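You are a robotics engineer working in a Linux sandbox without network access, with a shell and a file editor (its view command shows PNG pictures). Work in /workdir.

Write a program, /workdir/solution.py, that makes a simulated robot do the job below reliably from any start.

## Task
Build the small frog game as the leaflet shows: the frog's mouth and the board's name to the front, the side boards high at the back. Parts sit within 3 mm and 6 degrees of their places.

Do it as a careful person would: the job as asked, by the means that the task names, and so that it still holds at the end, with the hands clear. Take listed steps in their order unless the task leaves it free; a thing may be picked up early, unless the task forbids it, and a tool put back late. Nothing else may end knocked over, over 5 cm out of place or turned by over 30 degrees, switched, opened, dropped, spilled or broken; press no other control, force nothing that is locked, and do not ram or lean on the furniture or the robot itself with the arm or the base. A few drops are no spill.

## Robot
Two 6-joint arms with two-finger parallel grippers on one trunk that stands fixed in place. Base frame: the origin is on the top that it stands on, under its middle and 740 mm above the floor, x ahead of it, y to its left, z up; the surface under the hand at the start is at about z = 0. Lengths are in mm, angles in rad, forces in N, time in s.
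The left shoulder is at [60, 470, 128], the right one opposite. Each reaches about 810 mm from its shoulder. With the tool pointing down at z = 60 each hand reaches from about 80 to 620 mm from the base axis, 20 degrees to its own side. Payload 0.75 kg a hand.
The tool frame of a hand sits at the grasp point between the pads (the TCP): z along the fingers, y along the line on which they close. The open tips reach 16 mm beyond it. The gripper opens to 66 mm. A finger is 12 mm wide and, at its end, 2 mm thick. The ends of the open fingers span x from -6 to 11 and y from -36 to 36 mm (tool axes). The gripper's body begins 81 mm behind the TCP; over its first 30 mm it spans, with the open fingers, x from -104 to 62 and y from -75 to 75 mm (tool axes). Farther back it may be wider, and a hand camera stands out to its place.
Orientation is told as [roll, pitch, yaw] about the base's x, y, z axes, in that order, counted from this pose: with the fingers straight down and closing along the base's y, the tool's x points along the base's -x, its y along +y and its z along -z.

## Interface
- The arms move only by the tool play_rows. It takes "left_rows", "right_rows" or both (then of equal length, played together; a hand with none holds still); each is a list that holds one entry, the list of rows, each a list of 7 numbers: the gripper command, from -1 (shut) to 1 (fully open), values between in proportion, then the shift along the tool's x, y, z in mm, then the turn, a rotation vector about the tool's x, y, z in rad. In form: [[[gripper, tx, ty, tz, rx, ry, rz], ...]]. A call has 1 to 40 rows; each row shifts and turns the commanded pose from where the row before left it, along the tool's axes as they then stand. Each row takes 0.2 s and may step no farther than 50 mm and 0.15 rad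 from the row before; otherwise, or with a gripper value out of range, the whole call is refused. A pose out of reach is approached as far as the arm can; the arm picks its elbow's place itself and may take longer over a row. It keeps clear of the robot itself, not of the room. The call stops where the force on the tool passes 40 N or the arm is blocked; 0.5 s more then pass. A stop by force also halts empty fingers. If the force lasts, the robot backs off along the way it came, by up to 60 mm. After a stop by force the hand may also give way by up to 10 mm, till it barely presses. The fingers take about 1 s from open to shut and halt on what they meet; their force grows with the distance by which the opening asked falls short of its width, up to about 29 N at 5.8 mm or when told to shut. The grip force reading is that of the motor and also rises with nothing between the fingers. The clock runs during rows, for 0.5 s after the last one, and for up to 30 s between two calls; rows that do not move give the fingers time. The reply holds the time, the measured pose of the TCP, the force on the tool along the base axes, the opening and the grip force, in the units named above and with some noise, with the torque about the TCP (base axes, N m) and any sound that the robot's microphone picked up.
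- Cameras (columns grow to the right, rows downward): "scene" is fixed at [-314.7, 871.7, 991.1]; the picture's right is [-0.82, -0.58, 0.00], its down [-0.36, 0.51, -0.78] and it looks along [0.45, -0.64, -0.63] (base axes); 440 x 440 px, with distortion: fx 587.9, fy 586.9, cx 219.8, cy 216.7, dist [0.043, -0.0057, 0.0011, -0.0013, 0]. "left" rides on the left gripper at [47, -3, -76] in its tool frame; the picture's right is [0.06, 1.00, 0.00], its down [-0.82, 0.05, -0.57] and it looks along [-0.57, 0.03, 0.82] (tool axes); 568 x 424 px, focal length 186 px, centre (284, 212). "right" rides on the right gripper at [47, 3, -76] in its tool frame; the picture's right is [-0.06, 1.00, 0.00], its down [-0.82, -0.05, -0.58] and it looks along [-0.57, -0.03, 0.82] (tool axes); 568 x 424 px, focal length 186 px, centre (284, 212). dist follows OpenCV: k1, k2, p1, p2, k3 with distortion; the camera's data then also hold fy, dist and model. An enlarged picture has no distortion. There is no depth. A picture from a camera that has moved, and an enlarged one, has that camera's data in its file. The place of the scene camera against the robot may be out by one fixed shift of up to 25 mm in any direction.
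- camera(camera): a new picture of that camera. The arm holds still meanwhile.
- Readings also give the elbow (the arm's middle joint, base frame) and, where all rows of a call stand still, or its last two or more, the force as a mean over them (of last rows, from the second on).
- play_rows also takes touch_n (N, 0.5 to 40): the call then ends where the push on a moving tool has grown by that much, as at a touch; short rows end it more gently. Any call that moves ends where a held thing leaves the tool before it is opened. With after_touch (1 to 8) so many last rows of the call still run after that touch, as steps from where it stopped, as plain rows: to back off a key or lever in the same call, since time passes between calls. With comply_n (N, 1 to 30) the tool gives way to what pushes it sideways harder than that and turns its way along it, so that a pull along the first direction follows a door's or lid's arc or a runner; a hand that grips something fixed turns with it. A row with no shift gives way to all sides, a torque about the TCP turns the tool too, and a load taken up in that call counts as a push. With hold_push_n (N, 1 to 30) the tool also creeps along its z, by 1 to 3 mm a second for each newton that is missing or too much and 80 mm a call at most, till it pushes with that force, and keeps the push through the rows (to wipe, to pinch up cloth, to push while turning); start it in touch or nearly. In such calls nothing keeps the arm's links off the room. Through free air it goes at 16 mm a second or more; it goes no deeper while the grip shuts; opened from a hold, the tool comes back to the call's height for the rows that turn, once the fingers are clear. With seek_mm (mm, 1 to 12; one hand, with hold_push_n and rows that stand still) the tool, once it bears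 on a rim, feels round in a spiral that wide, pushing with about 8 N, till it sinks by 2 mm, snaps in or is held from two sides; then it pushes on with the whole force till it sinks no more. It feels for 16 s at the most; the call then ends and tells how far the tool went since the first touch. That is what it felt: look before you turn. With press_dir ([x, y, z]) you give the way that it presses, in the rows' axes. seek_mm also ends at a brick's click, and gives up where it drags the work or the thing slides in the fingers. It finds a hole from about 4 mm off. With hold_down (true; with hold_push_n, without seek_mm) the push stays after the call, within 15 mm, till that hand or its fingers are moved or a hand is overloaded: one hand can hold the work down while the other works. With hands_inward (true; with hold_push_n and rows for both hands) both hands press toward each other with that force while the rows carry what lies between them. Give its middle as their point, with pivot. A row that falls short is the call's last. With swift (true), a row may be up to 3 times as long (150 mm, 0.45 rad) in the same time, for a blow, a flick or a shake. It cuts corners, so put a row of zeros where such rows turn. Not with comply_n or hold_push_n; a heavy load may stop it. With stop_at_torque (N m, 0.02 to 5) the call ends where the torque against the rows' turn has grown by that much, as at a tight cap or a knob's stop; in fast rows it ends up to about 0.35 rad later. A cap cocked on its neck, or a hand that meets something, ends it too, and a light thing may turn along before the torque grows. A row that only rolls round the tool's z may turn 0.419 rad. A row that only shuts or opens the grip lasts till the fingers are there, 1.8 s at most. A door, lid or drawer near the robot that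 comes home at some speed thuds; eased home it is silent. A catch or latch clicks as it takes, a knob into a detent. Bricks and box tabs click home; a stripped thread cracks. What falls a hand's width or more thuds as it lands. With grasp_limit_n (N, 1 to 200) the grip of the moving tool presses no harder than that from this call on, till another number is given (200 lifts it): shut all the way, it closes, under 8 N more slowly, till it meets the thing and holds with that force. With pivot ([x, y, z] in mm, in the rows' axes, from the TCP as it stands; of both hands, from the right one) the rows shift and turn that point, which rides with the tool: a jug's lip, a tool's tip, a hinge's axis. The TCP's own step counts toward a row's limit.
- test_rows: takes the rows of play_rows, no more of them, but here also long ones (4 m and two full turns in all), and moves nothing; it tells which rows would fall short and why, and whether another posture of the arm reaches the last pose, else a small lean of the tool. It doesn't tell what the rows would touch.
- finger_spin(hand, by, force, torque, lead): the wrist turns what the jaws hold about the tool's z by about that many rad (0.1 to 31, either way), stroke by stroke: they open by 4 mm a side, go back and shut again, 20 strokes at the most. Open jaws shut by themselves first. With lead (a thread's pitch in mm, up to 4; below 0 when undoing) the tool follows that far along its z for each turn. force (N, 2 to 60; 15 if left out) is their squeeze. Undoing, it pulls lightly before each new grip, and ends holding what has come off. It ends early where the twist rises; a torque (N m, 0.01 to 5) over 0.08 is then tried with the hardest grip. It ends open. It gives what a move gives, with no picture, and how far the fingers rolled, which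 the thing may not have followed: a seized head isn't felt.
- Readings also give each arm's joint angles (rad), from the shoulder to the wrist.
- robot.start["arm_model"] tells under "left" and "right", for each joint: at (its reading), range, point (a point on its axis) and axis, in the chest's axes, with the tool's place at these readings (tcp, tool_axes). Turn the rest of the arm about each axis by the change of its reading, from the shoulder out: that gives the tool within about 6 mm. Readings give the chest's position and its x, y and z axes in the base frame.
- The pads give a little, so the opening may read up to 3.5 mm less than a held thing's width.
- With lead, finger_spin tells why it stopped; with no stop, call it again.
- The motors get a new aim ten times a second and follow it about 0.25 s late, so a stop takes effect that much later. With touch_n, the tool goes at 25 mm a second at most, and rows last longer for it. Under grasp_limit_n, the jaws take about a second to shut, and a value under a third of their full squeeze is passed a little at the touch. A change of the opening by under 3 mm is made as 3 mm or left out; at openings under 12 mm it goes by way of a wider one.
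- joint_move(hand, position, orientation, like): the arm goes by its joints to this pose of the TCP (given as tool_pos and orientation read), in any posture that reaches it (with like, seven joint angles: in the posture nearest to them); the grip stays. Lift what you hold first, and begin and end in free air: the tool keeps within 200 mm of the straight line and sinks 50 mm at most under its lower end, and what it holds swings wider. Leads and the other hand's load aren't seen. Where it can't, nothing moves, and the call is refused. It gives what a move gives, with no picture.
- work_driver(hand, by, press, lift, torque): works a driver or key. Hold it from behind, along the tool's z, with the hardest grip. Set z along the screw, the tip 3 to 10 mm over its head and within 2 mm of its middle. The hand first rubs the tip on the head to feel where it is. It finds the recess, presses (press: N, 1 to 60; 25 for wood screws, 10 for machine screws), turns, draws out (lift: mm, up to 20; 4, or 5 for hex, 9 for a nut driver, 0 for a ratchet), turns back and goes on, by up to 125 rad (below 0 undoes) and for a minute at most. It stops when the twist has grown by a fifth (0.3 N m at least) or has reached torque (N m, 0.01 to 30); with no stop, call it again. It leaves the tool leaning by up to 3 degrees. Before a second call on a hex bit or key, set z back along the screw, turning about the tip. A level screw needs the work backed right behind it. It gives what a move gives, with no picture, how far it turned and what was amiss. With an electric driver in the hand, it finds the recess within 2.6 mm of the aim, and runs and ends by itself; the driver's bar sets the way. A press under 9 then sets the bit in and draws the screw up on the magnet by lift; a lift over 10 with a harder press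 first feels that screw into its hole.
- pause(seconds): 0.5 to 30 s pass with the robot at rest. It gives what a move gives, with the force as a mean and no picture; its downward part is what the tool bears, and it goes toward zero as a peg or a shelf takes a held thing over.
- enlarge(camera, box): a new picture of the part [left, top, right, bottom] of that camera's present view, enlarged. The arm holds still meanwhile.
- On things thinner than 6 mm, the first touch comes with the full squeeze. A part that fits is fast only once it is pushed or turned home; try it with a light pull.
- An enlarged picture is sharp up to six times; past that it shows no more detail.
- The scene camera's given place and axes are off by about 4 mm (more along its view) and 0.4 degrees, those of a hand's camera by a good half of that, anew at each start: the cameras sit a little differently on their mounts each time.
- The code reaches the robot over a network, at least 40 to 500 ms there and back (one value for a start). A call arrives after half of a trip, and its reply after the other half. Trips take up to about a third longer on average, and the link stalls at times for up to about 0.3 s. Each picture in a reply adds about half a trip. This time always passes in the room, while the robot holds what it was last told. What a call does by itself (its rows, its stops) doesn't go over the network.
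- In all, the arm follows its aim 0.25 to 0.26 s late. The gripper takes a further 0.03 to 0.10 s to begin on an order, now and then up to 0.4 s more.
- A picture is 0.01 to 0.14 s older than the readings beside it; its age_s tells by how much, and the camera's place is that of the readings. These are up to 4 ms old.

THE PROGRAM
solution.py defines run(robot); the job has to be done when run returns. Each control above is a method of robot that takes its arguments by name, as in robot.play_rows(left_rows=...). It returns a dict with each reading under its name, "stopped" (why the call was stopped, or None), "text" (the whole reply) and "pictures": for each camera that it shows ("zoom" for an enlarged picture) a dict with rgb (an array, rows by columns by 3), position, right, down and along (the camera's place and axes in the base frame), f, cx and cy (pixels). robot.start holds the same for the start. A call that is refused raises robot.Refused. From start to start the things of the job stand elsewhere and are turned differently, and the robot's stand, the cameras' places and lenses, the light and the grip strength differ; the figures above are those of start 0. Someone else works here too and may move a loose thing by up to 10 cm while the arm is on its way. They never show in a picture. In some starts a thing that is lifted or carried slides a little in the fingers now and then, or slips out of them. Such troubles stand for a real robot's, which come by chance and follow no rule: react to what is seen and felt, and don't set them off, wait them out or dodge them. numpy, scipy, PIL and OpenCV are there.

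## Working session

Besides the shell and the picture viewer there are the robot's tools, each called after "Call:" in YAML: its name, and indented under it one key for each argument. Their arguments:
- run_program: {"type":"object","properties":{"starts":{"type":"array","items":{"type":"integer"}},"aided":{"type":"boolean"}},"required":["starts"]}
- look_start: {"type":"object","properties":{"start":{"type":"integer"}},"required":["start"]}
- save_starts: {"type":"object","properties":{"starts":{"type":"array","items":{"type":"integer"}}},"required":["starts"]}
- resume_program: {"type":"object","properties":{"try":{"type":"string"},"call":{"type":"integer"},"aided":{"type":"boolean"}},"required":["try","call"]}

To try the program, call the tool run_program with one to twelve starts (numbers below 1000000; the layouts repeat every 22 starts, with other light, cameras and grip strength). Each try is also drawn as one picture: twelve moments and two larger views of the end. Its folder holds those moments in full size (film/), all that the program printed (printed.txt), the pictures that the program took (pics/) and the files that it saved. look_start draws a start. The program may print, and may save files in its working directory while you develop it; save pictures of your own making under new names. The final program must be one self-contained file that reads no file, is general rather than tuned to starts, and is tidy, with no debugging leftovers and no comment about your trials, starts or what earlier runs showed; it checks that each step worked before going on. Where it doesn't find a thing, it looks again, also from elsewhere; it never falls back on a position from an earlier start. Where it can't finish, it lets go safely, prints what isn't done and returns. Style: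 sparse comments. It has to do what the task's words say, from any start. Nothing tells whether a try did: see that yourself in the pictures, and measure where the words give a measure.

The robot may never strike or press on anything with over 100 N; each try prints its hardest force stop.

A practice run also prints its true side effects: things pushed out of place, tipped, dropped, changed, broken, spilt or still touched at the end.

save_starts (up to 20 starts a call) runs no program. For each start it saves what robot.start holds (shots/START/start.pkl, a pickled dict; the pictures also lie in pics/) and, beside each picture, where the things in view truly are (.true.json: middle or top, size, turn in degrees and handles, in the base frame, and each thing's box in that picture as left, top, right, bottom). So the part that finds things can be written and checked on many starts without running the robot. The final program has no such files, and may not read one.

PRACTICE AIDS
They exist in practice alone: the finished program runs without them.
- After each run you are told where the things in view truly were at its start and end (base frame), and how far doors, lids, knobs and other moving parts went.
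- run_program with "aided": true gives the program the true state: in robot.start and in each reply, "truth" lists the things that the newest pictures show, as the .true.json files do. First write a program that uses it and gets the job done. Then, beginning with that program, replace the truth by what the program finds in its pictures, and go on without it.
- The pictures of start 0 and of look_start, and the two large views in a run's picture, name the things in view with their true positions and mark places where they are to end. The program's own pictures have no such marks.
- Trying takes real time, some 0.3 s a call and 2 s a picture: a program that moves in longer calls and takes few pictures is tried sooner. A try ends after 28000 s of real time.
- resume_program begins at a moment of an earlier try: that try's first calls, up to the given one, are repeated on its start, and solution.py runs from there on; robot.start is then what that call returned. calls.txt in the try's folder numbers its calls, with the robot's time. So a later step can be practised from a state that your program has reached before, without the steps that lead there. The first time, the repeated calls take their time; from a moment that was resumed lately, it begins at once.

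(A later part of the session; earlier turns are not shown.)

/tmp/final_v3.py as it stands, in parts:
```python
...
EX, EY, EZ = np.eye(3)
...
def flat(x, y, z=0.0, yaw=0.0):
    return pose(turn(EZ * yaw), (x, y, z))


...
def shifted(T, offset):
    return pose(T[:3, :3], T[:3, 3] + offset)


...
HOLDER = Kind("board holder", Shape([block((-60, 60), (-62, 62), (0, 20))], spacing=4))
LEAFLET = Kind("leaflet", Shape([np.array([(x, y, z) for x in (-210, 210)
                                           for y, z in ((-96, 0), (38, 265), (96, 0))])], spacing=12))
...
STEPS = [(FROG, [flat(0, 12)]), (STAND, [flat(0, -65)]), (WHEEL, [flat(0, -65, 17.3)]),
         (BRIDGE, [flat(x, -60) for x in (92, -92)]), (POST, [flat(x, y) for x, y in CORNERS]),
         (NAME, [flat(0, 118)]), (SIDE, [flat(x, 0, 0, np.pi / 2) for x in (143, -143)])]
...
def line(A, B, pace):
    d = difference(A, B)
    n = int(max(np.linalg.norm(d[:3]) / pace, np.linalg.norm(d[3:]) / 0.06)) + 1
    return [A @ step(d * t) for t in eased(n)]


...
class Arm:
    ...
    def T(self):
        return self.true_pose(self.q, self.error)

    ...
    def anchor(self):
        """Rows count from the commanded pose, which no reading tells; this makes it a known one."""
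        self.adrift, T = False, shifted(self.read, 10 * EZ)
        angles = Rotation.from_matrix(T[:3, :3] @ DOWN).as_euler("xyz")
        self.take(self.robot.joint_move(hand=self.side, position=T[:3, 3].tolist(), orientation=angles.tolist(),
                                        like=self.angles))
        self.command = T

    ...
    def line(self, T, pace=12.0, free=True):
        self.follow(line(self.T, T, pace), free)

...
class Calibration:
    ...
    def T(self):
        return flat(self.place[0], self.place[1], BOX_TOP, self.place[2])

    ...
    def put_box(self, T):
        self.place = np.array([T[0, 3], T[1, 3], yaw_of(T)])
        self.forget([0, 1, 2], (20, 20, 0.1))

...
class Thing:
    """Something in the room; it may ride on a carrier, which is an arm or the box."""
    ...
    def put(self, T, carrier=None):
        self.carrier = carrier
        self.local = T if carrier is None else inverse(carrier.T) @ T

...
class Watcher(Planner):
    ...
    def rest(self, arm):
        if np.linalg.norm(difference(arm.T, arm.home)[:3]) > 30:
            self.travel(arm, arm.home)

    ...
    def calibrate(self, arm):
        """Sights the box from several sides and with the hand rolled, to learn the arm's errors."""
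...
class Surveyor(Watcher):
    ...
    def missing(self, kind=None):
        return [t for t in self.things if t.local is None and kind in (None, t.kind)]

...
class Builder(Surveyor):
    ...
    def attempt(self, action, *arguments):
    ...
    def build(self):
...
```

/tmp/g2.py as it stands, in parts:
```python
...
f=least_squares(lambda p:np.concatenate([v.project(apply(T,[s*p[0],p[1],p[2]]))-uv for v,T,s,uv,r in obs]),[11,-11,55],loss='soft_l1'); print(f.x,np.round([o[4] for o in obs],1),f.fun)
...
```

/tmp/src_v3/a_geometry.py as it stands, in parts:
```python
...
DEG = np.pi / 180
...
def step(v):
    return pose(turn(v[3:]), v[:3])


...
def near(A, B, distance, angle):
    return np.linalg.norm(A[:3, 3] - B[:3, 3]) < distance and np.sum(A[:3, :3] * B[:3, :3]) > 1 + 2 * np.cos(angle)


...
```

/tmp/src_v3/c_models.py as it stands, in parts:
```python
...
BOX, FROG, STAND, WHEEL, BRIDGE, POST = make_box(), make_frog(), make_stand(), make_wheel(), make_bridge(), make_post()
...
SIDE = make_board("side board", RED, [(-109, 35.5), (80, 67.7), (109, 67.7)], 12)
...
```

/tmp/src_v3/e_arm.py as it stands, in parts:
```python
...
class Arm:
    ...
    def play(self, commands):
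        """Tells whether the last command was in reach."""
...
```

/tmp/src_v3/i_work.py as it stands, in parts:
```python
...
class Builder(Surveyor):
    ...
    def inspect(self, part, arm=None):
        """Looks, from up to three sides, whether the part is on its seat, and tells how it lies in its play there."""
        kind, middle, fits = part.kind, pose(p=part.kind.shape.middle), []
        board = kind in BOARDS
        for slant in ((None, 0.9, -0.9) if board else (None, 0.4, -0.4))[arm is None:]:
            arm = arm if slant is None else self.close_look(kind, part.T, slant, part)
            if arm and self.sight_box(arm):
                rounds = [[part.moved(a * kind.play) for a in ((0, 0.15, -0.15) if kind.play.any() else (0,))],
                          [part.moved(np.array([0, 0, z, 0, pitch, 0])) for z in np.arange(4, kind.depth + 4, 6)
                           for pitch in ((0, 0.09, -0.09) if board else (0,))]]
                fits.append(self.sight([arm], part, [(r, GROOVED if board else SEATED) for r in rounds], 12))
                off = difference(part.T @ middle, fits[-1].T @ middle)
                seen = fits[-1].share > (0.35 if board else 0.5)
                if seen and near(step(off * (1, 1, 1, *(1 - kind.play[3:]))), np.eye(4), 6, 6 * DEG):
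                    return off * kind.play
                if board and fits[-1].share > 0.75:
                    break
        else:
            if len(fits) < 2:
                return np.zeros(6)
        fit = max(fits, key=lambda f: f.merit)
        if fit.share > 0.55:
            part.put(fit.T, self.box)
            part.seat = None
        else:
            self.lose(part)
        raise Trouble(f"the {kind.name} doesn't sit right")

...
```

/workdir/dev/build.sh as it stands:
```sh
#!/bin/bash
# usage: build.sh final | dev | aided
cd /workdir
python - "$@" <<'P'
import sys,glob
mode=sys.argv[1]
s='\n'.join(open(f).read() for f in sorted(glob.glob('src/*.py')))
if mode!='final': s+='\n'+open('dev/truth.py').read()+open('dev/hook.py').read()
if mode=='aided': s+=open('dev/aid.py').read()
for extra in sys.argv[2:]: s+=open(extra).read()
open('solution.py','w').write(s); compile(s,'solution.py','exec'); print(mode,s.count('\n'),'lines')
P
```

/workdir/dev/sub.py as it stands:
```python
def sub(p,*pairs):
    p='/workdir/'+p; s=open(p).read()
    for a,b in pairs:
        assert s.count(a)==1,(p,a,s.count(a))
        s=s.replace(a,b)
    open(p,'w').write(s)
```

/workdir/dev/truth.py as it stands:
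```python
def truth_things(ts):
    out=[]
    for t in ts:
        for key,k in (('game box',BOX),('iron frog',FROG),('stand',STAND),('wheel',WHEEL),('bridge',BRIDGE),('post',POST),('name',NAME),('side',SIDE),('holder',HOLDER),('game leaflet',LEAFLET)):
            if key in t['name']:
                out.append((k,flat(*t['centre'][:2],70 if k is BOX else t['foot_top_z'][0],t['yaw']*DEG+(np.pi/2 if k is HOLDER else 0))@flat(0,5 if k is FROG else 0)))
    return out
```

```bash
cd /workdir; python - <<'P'
exec(open('dev/sub.py').read())
sub('src/i_work.py',('''                if seen and near(step(off * (1, 1, 1, *(1 - kind.play[3:]))), np.eye(4), 6, 6 * DEG):
''','''                level = not board or abs(off[4]) < 2 * DEG
                if seen and level and near(step(off * (1, 1, 1, *(1 - kind.play[3:]))), np.eye(4), 6, 6 * DEG):
'''),('''        fit = max(fits, key=lambda f: f.merit)
        if fit.share > 0.55:
''','''        fit, sides = max(fits, key=lambda f: f.merit), [t for t in self.things if t.kind is SIDE and t.seat is not None]
        if kind is POST and sides:
            # The post holds boards; a side board that hangs askew pushes it over, so that one is put in again.
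            min(sides, key=lambda t: np.linalg.norm((t.T - part.T)[:3, 3])).seat = None
        elif fit.share > 0.55:
'''))
P
cat dev/x_wedge.py; sed -n '/^class Arm/,/def true_pose/p' src/e_arm.py; sed -n '/def survey/,/^$/p' src/h_survey.py; sed -n 70,140p dev/hook.py
```

```text
def main(W):
    th = truth_things(SPY.start['truth']); arm = W.arms[1]
    W.box.put_box(next(T for k, T in th if k is BOX)); W.surveyed = True
    W.things.append(Thing(LEAFLET, flat(642, 32, 0, -88 * DEG))); W.things.append(Thing(HOLDER, flat(400, 302, 0, 4 * DEG)))
    for x, y, a in ((446, -324, 38), (336, -489, -87), (87, -140, 30), (432, -190, 24)): W.missing(POST)[0].put(flat(x, y, 0, a * DEG))
    for k, x, y in ((NAME, 397, 350), (SIDE, 400, 302), (SIDE, 404, 254)): W.missing(k)[0].put(flat(x, y, 6, 4 * DEG))
    for kind, seats in STEPS[:4]:
        t = W.missing(kind)[0]; t.put(W.box.T @ seats[0], W.box); t.seat = seats[0]
    b = W.missing(BRIDGE)[0]
    if arm.width < 10:
        g = BRIDGE.grasps[7]; b.carrier, b.local, b.grasp = arm, inverse(g.T), g; arm.opening = 0; arm.anchor()
        W.attempt(W.recover)
    else: W.lost, W.falls = np.array([235, -8, 100.]), True
    for a in W.arms: W.rest(a)
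    seated = [t for t in W.things if t.seat is not None]; W.things = [t for t in W.things if t not in seated]
    for a in W.arms: W.calibrate(a)
    W.things += seated
    del STEPS[4:]
    W.build()

_run = run
def run(robot):
    st = {**{'arm_model': {'left': {'at': [0.94876, 0.54803, 0.0, 0.73409, 0.00122, 1.88548, 0.94178], 'range': [[-3.05433, 3.05433], [-1.81514, 1.22173], [0.0, 0.0], [0.03491, 3.10669], [-3.05433, 3.05433], [-1.8326, 2.19911], [-3.05433, 3.05433]], 'point': [[60.0, 470.0, -48.0], [60.0, 470.0, 0.0], [60.0, 470.0, 0.0], [180.7, 301.7, 225.1], [292.4, 145.8, 282.0], [348.3, 67.9, 310.5], [346.6, 70.1, 205.8]], 'axis': [[0.0, 0.0, -1.0], [0.8127, 0.5827, 0.0], [0.0, 0.0, 0.0], [0.8127, 0.5827, 0.0], [-0.5586, 0.7791, -0.2847], [0.8129, 0.5824, -0.0012], [0.0162, -0.0205, 0.9997]], 'slides': [False, False, False, False, False, False, False], 'tcp': [345.1, 72.0, 110.8], 'tool_axes': [[-0.9999, 0.0064, 0.0155], [0.0067, 0.9998, 0.0204], [-0.0154, 0.0205, -0.9997]]}, 'right': {'at': [0.87546, 0.1103, 0.0, 1.3905, 0.00157, 1.66208, 0.8697], 'range': [[-3.05433, 3.05433], [-1.81514, 1.22173], [0.0, 0.0], [0.03491, 3.10669], [-3.05433, 3.05433], [-1.8326, 2.19911], [-3.05433, 3.05433]], 'point': [[60.0, -470.0, -48.0], [60.0, -470.0, 0.0], [60.0, -470.0, 0.0], [119.1, -399.2, 291.7], [246.9, -246.0, 305.6], [310.8, -169.4, 312.6], [309.3, -171.0, 207.9]], 'axis': [[0.0, 0.0, 1.0], [-0.7678, 0.6406, 0.0], [0.0, 0.0, 0.0], [-0.7678, 0.6406, 0.0], [0.6391, 0.766, 0.0699], [-0.7679, 0.6406, 0.0016], [-0.0149, -0.0154, -0.9998]], 'slides': [False, False, False, False, False, False, False], 'tcp': [307.9, -172.5, 112.9], 'tool_axes': [[-0.9999, -0.0049, 0.0142], [-0.0052, 0.9999, -0.0153], [-0.0141, -0.0154, -0.9998]]}}, 'chest position': [-0.0, -0.0, 128.1]},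 **robot.start, 'pictures': {}}
    st.update({k: v for k, v in robot.pause(seconds=0.5).items() if k != 'pictures'})
    for c in ('left', 'right', 'scene'):
        r = robot.camera(camera=c); st['pictures'][c] = r['pictures'][c]
    st['truth'] = r['truth']
    robot.start = st
    _run(robot)
class Arm:
    """An arm and its camera. Its poses are true ones: the readings, corrected by what calibration has found."""

    # Joint offsets, the camera's seat, the shoulder's seat, the bending of shoulder and elbow, and a local rest.
    UNKNOWN = np.array([0.02] * 3 + [0.04] * 3 + [1.8] * 3 + [0.004] * 3 + [2] * 3 + [0.004] * 4
                       + [0.45] * 3 + [0.002] * 3)

    def __init__(self, robot, side):
        self.robot, self.side = robot, side
        start = robot.start
        self.shoulder = np.add(start["chest position"], start["arm_model"][side]["point"][1])
        self.keep_out = Room([(KEEP_OUT, flat(*self.shoulder[:2]))])
        self.error = np.zeros(len(self.UNKNOWN))
        self.friction = Friction()
        self.opening = FULL_OPEN
        self.take(start)
        self.first_view = View.of(start["pictures"][side])
        self.mount = inverse(self.read) @ self.first_view.T
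        self.command, self.adrift = self.read, True
        self.home = pose(DOWN, (*(self.shoulder[:2] + (230, 0)), 270))

    def take(self, reply):
        R = Rotation.from_euler("xyz", reply[self.side + "_orientation"]).as_matrix() @ DOWN
        self.read = pose(R, reply[self.side + "_tool_pos"])
        self.width, self.angles = reply[self.side + "_grip_width"], list(reply[self.side + "_joint angles"])

    @property
    def q(self):
        return joints(self.shoulder, self.read)

    @property
    def T(self):
        return self.true_pose(self.q, self.error)

    def true_pose(self, q, error):
    def survey(self):
        self.unseen = [(LOW_THINGS, np.eye(4)), (FAR_THINGS, np.eye(4))]
        for arm in self.arms:
            self.rest(arm)
        self.find_box()
        sightings = [sighting for arm in self.arms for sighting in self.calibrate(arm)]
        found = self.find_leaflet(sightings)
        for y, arm in itertools.product((0, 120, -120), self.arms):
            if not found and self.overlook(arm, (560, y, 130), 300, lambda R: 6 * (1 - R @ AIM @ (0.75, 0, -0.66))):
                sightings.append((arm.look(), self.blockers(None, arm)))
                found = self.find_leaflet(sightings)
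        self.lost = self.box.T[:3, 3]

        things=[(t.kind.name, t.local, who(t.carrier), next((i for i, s in enumerate(SEATS) if s is t.seat), None), t.grasp and vars(t.grasp)) for t in W.things]))
def load_state(robot, blob):
    global SPY, W
    d = pickle.loads(blob); SPY = Spy(robot); SPY.start = d['start']
    for p in SPY.start['pictures'].values(): p['rgb'] = np.zeros((424, 568, 3), np.uint8)
    SPY.last = {**d['start'], **robot.start}
    W = Builder(SPY); W.box.place, W.box.cov = d['place'], d['cov']; vars(W).update(d['extra']); W.things = []
    for a, s in zip(W.arms, d['arms']):
        a.friction.state, a.friction.cov = s.pop('fs'), s.pop('fc'); vars(a).update({'adrift': False, **s})
    for name, local, who, seat, width in d['things']:
        t = Thing(next(k for k in NAMES.values() if k.name == name)); t.local = local; t.grasp = Grasp(**width) if isinstance(width, dict) else Grasp(None, width, width + 12) if width else None
        t.carrier = None if who is None else W.box if who == 'box' else W.arms[who]; t.seat = None if seat is None else SEATS[seat]; W.things.append(t)
def remember(*a, **k): STATES[SPY.n] = dump_state(W)
wrap(Planner, 'next_move', before=remember)
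wrap(Builder, 'place', before=remember)
wrap(Builder, 'recover', before=lambda s: (say('TROUBLE', sys.exc_info()[1], 't %.0f' % SPY.last['time']), remember()))
wrap(Surveyor, 'scan', before=lambda s: (say('SCAN', s.lost, [t.kind.name for t in s.missing()]), remember()))
def log_tile(s, arm, view):
    LOG.append(dict(tag='tile', kind=None, views=[pack(view, s.blockers(None, arm))], share=0, truth=SPY.truth, call=SPY.n, side=arm.side, box=s.box.T, known=[(t.kind.name, t.T) for t in s.known()]))
    say(f'  #{len(LOG)-1} tile', arm.side, view.T[:3, 3], [(t['name'], t['centre'], t['yaw'], t['tilt']) for t in SPY.truth or [] if t['tilt'] > 3])
wrap(Surveyor, 'discover', before=log_tile)
def log_admit(s, r, view, others, kind, fit):
    U = true_near(kind, fit.T)
    if r or fit.share > .5 and fit.count > 40: say('   ', 'ADMIT' if r else 'lead', kind.name, 'share %.2f n %d fill %.2f' % (fit.share, fit.count, view.fill(kind, fit.T, others)), fit.T[:3, 3], '' if U is None else '| vs truth ' + f6(difference(U, fit.T)))
wrap(Surveyor, 'admit', log_admit)
wrap(Surveyor, 'find_leaflet', lambda s, r, *a: say('LEAFLET', [t.T[:3, 3] if true_near(LEAFLET, t.T) is None else f6(difference(true_near(LEAFLET, t.T), t.T)) for t in s.known() if t.kind is LEAFLET]))
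wrap(Builder, 'square', before=lambda s, p, a: (say('SQUARE', p.kind.name), remember()))
wrap(Builder, 'prop', before=lambda s, p: (say('PROP', p.kind.name), remember()))
wrap(Builder, 'inspect', lambda s, r, p, *a: say(' inspected', p.kind.name, 'off %.1f turned %.1f' % (r[0], r[3:].sum() / DEG), [(t['centre'], t['yaw'], t['tilt']) for t in SPY.truth or [] if t['name'].endswith(p.kind.name) and np.linalg.norm(t['centre'][:2] - p.T[:2, 3]) < 30]))
RESUME = None
def main(W): W.build()
def run(robot):
    global SPY, W
    t0 = time.time()
    if RESUME: load_state(robot, RESUME[1]); SPY.n = RESUME[0]
    else: SPY = Spy(robot); W = Builder(SPY)
    try: main(W)
    except Exception: print(traceback.format_exc()[-400:]); say(traceback.format_exc())
    finally:
        say('END', [(t['name'], t['centre'], t['yaw'], t['tilt']) for t in SPY.truth or []])
        pickle.dump(LOG, open('log.pkl', 'wb')); pickle.dump(STATES, open('states.pkl', 'wb')); print('calls', SPY.n, 'pics', SPY.pics, 'real %.0f cpu %.0f' % (time.time() - t0, time.process_time()))
        for a in W.arms: say(a.side, np.round(a.error * 1e3, 0), np.round(a.friction.state.T * 1e3, 1))
```

```bash
cd /workdir; python - <<'P'
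s=open('dev/x_wedge.py').read()
tail=s[s.index('_run = run'):]
head='''
def main(W):
    B = flat(318, 60, 70, 87 * DEG); W.box.put_box(B); W.surveyed = True
    W.things.append(Thing(LEAFLET, flat(637, 156, 0, -97 * DEG))); W.things.append(Thing(HOLDER, flat(361, 352, 0, 2 * DEG)))
    for kind, seats in STEPS:
        for s in seats:
            t = W.missing(kind)[0]; t.put(W.box.T @ s, W.box); t.seat = s
    for a in W.arms:
        a.anchor(); a.line(shifted(a.T, 50 * EZ), 8)
    for a in W.arms: W.rest(a)
    for a in W.arms: W.calibrate(a)
    board = max((t for t in W.things if t.kind is SIDE), key=lambda t: t.T[1, 3])
    if CHECK_BOARD: W.attempt(W.trim, board, 3)
    W.build()

'''
open('dev/x_hung.py','w').write('CHECK_BOARD = False\n'+head+tail)
P
dev/build.sh dev dev/x_hung.py
```

```text
dev 2174 lines
```

Call:
resume_program:
  try: "054_start124"
  call: 584
  aided: true

```text
start 124: the program ran to its end; ended at 1334 s after 10 calls; force stops 0; side effects: none; picture: runs/055_start124/film.png
truly, at the start (base frame, mm): frog game box middle [318.0, 60.0, 44.0], turned 87.0 degrees; grooved corner post middle [93.0, -250.0, 35.0], turned 23.0 degrees; grooved corner post middle [356.0, -257.0, 35.0], turned 144.0 degrees; grooved corner post middle [356.0, -422.0, 35.0], turned 117.0 degrees; grooved corner post middle [101.0, -167.0, 35.0], turned 63.0 degrees; green name board middle [361.0, 399.0, 60.0], turned 2.0 degrees; red side board middle [362.0, 351.0, 40.0], turned 2.0 degrees; red side board middle [364.0, 303.0, 40.0], turned 2.0 degrees; green iron frog middle [231.0, -196.0, 30.0], turned -92.0 degrees; black mill stand middle [256.0, -410.0, 22.0], turned 78.0 degrees; brass paddle wheel middle [335.0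, -348.0, 15.0], turned -62.0 degrees; black iron bridge middle [255.0, -300.0, 19.0], turned -118.0 degrees; black iron bridge middle [449.0, -233.0, 19.0], turned 79.0 degrees; frog game leaflet middle [637.0, 156.0, 133.0], turned -97.0 degrees; wooden board holder middle [362.0, 351.0, 10.0], turned -88.0 degrees
truly, at the end (base frame, mm): frog game box middle [318.0, 60.0, 44.0], turned 87.0 degrees; grooved corner post middle [191.0, -78.0, 106.0], turned 87.0 degrees; grooved corner post middle [203.0, 208.0, 106.0], turned -93.0 degrees; grooved corner post middle [429.0, -88.0, 105.0], turned -95.0 degrees; grooved corner post middle [445.0, 196.0, 106.0], turned 87.0 degrees; green name board middle [196.0, 64.0, 124.0], turned 88.0 degrees; red side board middle [320.0, 201.0, 116.0], turned 177.0 degrees; red side board middle [310.0, -82.0, 104.0], turned 178.0 degrees; green iron frog middle [309.0, 60.0, 100.0], turned 88.0 degrees; black mill stand middle [382.0, 56.0, 92.0], turned 88.0 degrees; brass paddle wheel middle [383.0, 56.0, 103.0], turned -92.0 degrees; black iron bridge middle [373.0, -35.0, 89.0], turned 87.0 degrees; black iron bridge middle [382.0, 148.0, 89.0], turned 87.0 degrees; wooden board holder middle [361.0, 352.0, 10.0], turned -88.0 degrees
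Traceback (most recent call last):
  File "solution.py", line 2144, in run
    try: main(W)
         ~~~~^^^
  File "solution.py", line 2161, in main
    for a in W.arms: W.calibrate(a)
                     ~~~~~~~~~~~^^^
  File "solution.py", line 1441, in calibrate
    raise Trouble(f"the {arm.side} camera doesn't make out the box")
<run_path>.Trouble: the left camera doesn't make out the box

calls 6 pics 0 real 10 cpu 3
```

```bash
cd /workdir; python - <<'P'
exec(open('dev/sub.py').read())
sub('dev/x_hung.py',('''    for a in W.arms: W.calibrate(a)
''','''    vp = W.viewpoint; W.viewpoint = lambda arm, target, d, wish: vp(arm, target + 70 * EZ, d - 30, wish)
    for a in W.arms: W.calibrate(a)
    del W.viewpoint
'''))
P
dev/build.sh dev dev/x_hung.py
```

```text
dev 2176 lines
```

Call:
resume_program:
  try: "054_start124"
  call: 584
  aided: true

```text
start 124: the program ran to its end; ended at 1613 s after 116 calls; force stops 0; side effects: none; picture: runs/056_start124/film.png
truly, at the start (base frame, mm): frog game box middle [318.0, 60.0, 44.0], turned 87.0 degrees; grooved corner post middle [93.0, -250.0, 35.0], turned 23.0 degrees; grooved corner post middle [356.0, -257.0, 35.0], turned 144.0 degrees; grooved corner post middle [356.0, -422.0, 35.0], turned 117.0 degrees; grooved corner post middle [101.0, -167.0, 35.0], turned 63.0 degrees; green name board middle [361.0, 399.0, 60.0], turned 2.0 degrees; red side board middle [362.0, 351.0, 40.0], turned 2.0 degrees; red side board middle [364.0, 303.0, 40.0], turned 2.0 degrees; green iron frog middle [231.0, -196.0, 30.0], turned -92.0 degrees; black mill stand middle [256.0, -410.0, 22.0], turned 78.0 degrees; brass paddle wheel middle [335.0, -348.0, 15.0], turned -62.0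 degrees; black iron bridge middle [255.0, -300.0, 19.0], turned -118.0 degrees; black iron bridge middle [449.0, -233.0, 19.0], turned 79.0 degrees; frog game leaflet middle [637.0, 156.0, 133.0], turned -97.0 degrees; wooden board holder middle [362.0, 351.0, 10.0], turned -88.0 degrees
truly, at the end (base frame, mm): frog game box middle [317.0, 60.0, 44.0], turned 87.0 degrees; grooved corner post middle [193.0, -78.0, 105.0], turned 87.0 degrees; grooved corner post middle [206.0, 208.0, 105.0], turned -96.0 degrees; grooved corner post middle [429.0, -88.0, 105.0], turned -95.0 degrees; grooved corner post middle [442.0, 197.0, 105.0], turned 87.0 degrees; green name board middle [200.0, 64.0, 124.0], turned 87.0 degrees; red side board middle [326.0, 201.0, 104.0], turned 177.0 degrees; red side board middle [310.0, -82.0, 104.0], turned 178.0 degrees; green iron frog middle [309.0, 60.0, 100.0], turned 88.0 degrees; black mill stand middle [382.0, 57.0, 92.0], turned 88.0 degrees; brass paddle wheel middle [383.0, 57.0, 103.0], turned -92.0 degrees; black iron bridge middle [373.0, -35.0, 89.0], turned 87.0 degrees; black iron bridge middle [381.0, 148.0, 89.0], turned 87.0 degrees; wooden board holder middle [361.0, 352.0, 10.0], turned -88.0 degrees
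the post doesn't sit right
the frog game is built
calls 112 pics 47 real 239 cpu 21
```

```bash
cd /workdir; grep -E "inspect|TROUBLE|PLAN" runs/056_start124/log.txt | cut -c1-170 | head -40; sed -i 's/^CHECK_BOARD = False/CHECK_BOARD = True/' dev/x_hung.py; dev/build.sh dev dev/x_hung.py
```

```text
[27]   #9 inspect frog share 0.85 n 359 moved [-0.3 -0.1 -0.2] [ 0.1 -0.   0.2] | vs truth [ 6.6 -6.1 -0.2] [ 0.1 -0.   0.3]
[27]  inspected frog off -0.0 turned 0.0 [([309.0, 60.0, 100.0], 88.0, 0)]
[28]  inspected mill stand off 0.0 turned 0.0 [([382.0, 56.0, 92.0], 88.0, 0)]
[31]   #11 inspect bridge share 0.89 n 157 moved [-0.6  0.4 -0.9] [-0.1  0.2  0.1] | vs truth [ 7.8 -3.1 -0.9] [-0.1  0.2  1.1]
[31]  inspected bridge off -0.0 turned 0.0 [([382.0, 148.0, 89.0], 87.0, 0)]
[35]   #13 inspect bridge share 0.88 n 179 moved [-0.4  0.3 -0.3] [-0.3  0.1 -0. ] | vs truth [ 6.8 -5.  -0.3] [-0.3  0.1  0.9]
[35]  inspected bridge off -0.0 turned 0.0 [([373.0, -35.0, 89.0], 87.0, 0)]
[39]   #15 inspect post share 0.94 n 239 moved [-0.7 -0.6  1.2] [-6.2  0.4 -0.1] | vs truth [ 4.9 -7.   1.2] [-6.2  0.3  0.7]
[42]   #17 inspect post share 0.60 n 226 moved [1.5 6.4 0.2] [-0.1 -1.1 -0. ] | vs truth [7.1 1.1 0.2] [-0.1 -1.1  0.9]
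[42]   #18 inspect post share 0.60 n 224 moved [ 1.5  6.4 -3.8] [-0.2 -1.1 -0. ] | vs truth [7.1 1.1 0.2] [-0.2 -1.1  0.9]
[42] TROUBLE the post doesn't sit right t 1442
[46] PLAN side board left from [326.6 209.2  70. ] to [326.6 209.2  70. ] tilt 0 cost 0.0  t 1448
[79]   #28 inspect side board share 0.95 n 110 moved [-0.6  0.  -0.7] [ 0.3 -0.1  0.3] | vs truth [-0.4 -8.2 -0.7] [ 0.3 -0.1  1.2]
[79]  inspected side board off -0.0 turned 0.0 [([326.0, 201.0, 104.0], 177.0, 0)]
[83]   #30 inspect post share 0.93 n 206 moved [-0.6 -0.1 -0.7] [ 0.2  0.3 -3. ] | vs truth [ 5.1 -1.9 -0.7] [0.2 0.3 0.9]
[83]  inspected post off -0.0 turned -3.0 [([206.0, 208.0, 105.0], -96.0, 0)]
[87]   #32 inspect post share 0.92 n 235 moved [-0.4 -0.4 -0.2] [ 0.1 -0.2 -0.1] | vs truth [ 5.3 -5.1 -0.2] [ 0.1 -0.2  0.8]
[87]  inspected post off -0.0 turned -0.1 [([193.0, -78.0, 105.0], 87.0, 0)]
[91]   #34 inspect post share 0.91 n 159 moved [-0.7 -0.4 -0.4] [0.1 0.  0. ] | vs truth [ 7.1 -2.1 -0.4] [0.1 0.  1. ]
[91]  inspected post off -0.0 turned 0.0 [([442.0, 197.0, 105.0], 87.0, 0)]
[95]   #36 inspect post share 0.91 n 168 moved [ 0.4 -0.4  0.3] [-0.1 -0.1 -2.3] | vs truth [ 7.6 -4.3  0.3] [-0.1 -0.2  0.7]
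[95]  inspected post off 0.0 turned -2.3 [([429.0, -88.0, 105.0], -95.0, 0)]
[99]   #38 inspect name board share 0.97 n 196 moved [ 0.2  1.2 -0.1] [1.3 0.9 0.2] | vs truth [ 6.6 -1.4 -0.1] [1.3 0.9 1.1]
[99]  inspected name board off 0.0 turned 0.0 [([200.0, 64.0, 124.0], 87.0, 0)]
[103]   #40 inspect side board share 0.98 n 112 moved [ 0.   0.5 -2.7] [0.1 0.2 0.1] | vs truth [ 0.3 -7.4 -2.7] [0.1 0.2 1. ]
[103]  inspected side board off 0.0 turned 0.0 [([326.0, 201.0, 104.0], 177.0, 0)]
[107]   #42 inspect side board share 0.80 n 149 moved [ 0.4 -1.2  0.4] [-0.5  0.4 -0. ] | vs truth [-4.8 -6.2  0.4] [-0.5  0.4 -0.2]
[107]   #43 inspect side board share 0.79 n 164 moved [ 0.3  0.2 -1.9] [-1.1  0.5 -0.4] | vs truth [-4.8 -4.8  2.1] [-1.1  0.5 -0.5]
[107]  inspected side board off 0.0 turned 0.0 [([310.0, -82.0, 104.0], 178.0, 0)]
[111]   #45 inspect paddle wheel share 0.92 n 175 moved [-0.4  0.3 -0.6] [1.5 0.3 0.3] | vs truth [ 6.  -2.1 -0.3] [1.5 0.3 0.2]
[111]  inspected paddle wheel off -0.3 turned 1.5 [([383.0, 57.0, 103.0], -92.0, 2)]
dev 2176 lines
```

Call:
resume_program:
  try: "054_start124"
  call: 584
  aided: true

```text
start 124: the program ran to its end; ended at 1615 s after 115 calls; force stops 0; side effects: none; picture: runs/057_start124/film.png
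truly, at the start (base frame, mm): frog game box middle [318.0, 60.0, 44.0], turned 87.0 degrees; grooved corner post middle [93.0, -250.0, 35.0], turned 23.0 degrees; grooved corner post middle [356.0, -257.0, 35.0], turned 144.0 degrees; grooved corner post middle [356.0, -422.0, 35.0], turned 117.0 degrees; grooved corner post middle [101.0, -167.0, 35.0], turned 63.0 degrees; green name board middle [361.0, 399.0, 60.0], turned 2.0 degrees; red side board middle [362.0, 351.0, 40.0], turned 2.0 degrees; red side board middle [364.0, 303.0, 40.0], turned 2.0 degrees; green iron frog middle [231.0, -196.0, 30.0], turned -92.0 degrees; black mill stand middle [256.0, -410.0, 22.0], turned 78.0 degrees; brass paddle wheel middle [335.0, -348.0, 15.0], turned -62.0 degrees; black iron bridge middle [255.0, -300.0, 19.0], turned -118.0 degrees; black iron bridge middle [449.0, -233.0, 19.0], turned 79.0 degrees; frog game leaflet middle [637.0, 156.0, 133.0], turned -97.0 degrees; wooden board holder middle [362.0, 351.0, 10.0], turned -88.0 degrees
truly, at the end (base frame, mm): frog game box middle [318.0, 60.0, 44.0], turned 87.0 degrees; grooved corner post middle [193.0, -78.0, 105.0], turned 87.0 degrees; grooved corner post middle [207.0, 208.0, 105.0], turned -94.0 degrees; grooved corner post middle [429.0, -88.0, 105.0], turned -95.0 degrees; grooved corner post middle [443.0, 197.0, 105.0], turned 87.0 degrees; green name board middle [200.0, 64.0, 124.0], turned 87.0 degrees; red side board middle [326.0, 202.0, 104.0], turned 177.0 degrees; red side board middle [310.0, -82.0, 104.0], turned 178.0 degrees; green iron frog middle [309.0, 60.0, 100.0], turned 88.0 degrees; black mill stand middle [382.0, 56.0, 92.0], turned 88.0 degrees; brass paddle wheel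 middle [383.0, 56.0, 103.0], turned -92.0 degrees; black iron bridge middle [373.0, -35.0, 89.0], turned 87.0 degrees; black iron bridge middle [381.0, 148.0, 89.0], turned 87.0 degrees; wooden board holder middle [361.0, 352.0, 10.0], turned -88.0 degrees
the side board doesn't sit right
the frog game is built
calls 111 pics 45 real 247 cpu 21
```

```bash
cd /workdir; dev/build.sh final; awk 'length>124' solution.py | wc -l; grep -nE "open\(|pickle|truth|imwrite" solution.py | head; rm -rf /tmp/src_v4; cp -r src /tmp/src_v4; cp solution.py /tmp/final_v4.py
```

```text
final 2030 lines
0
```

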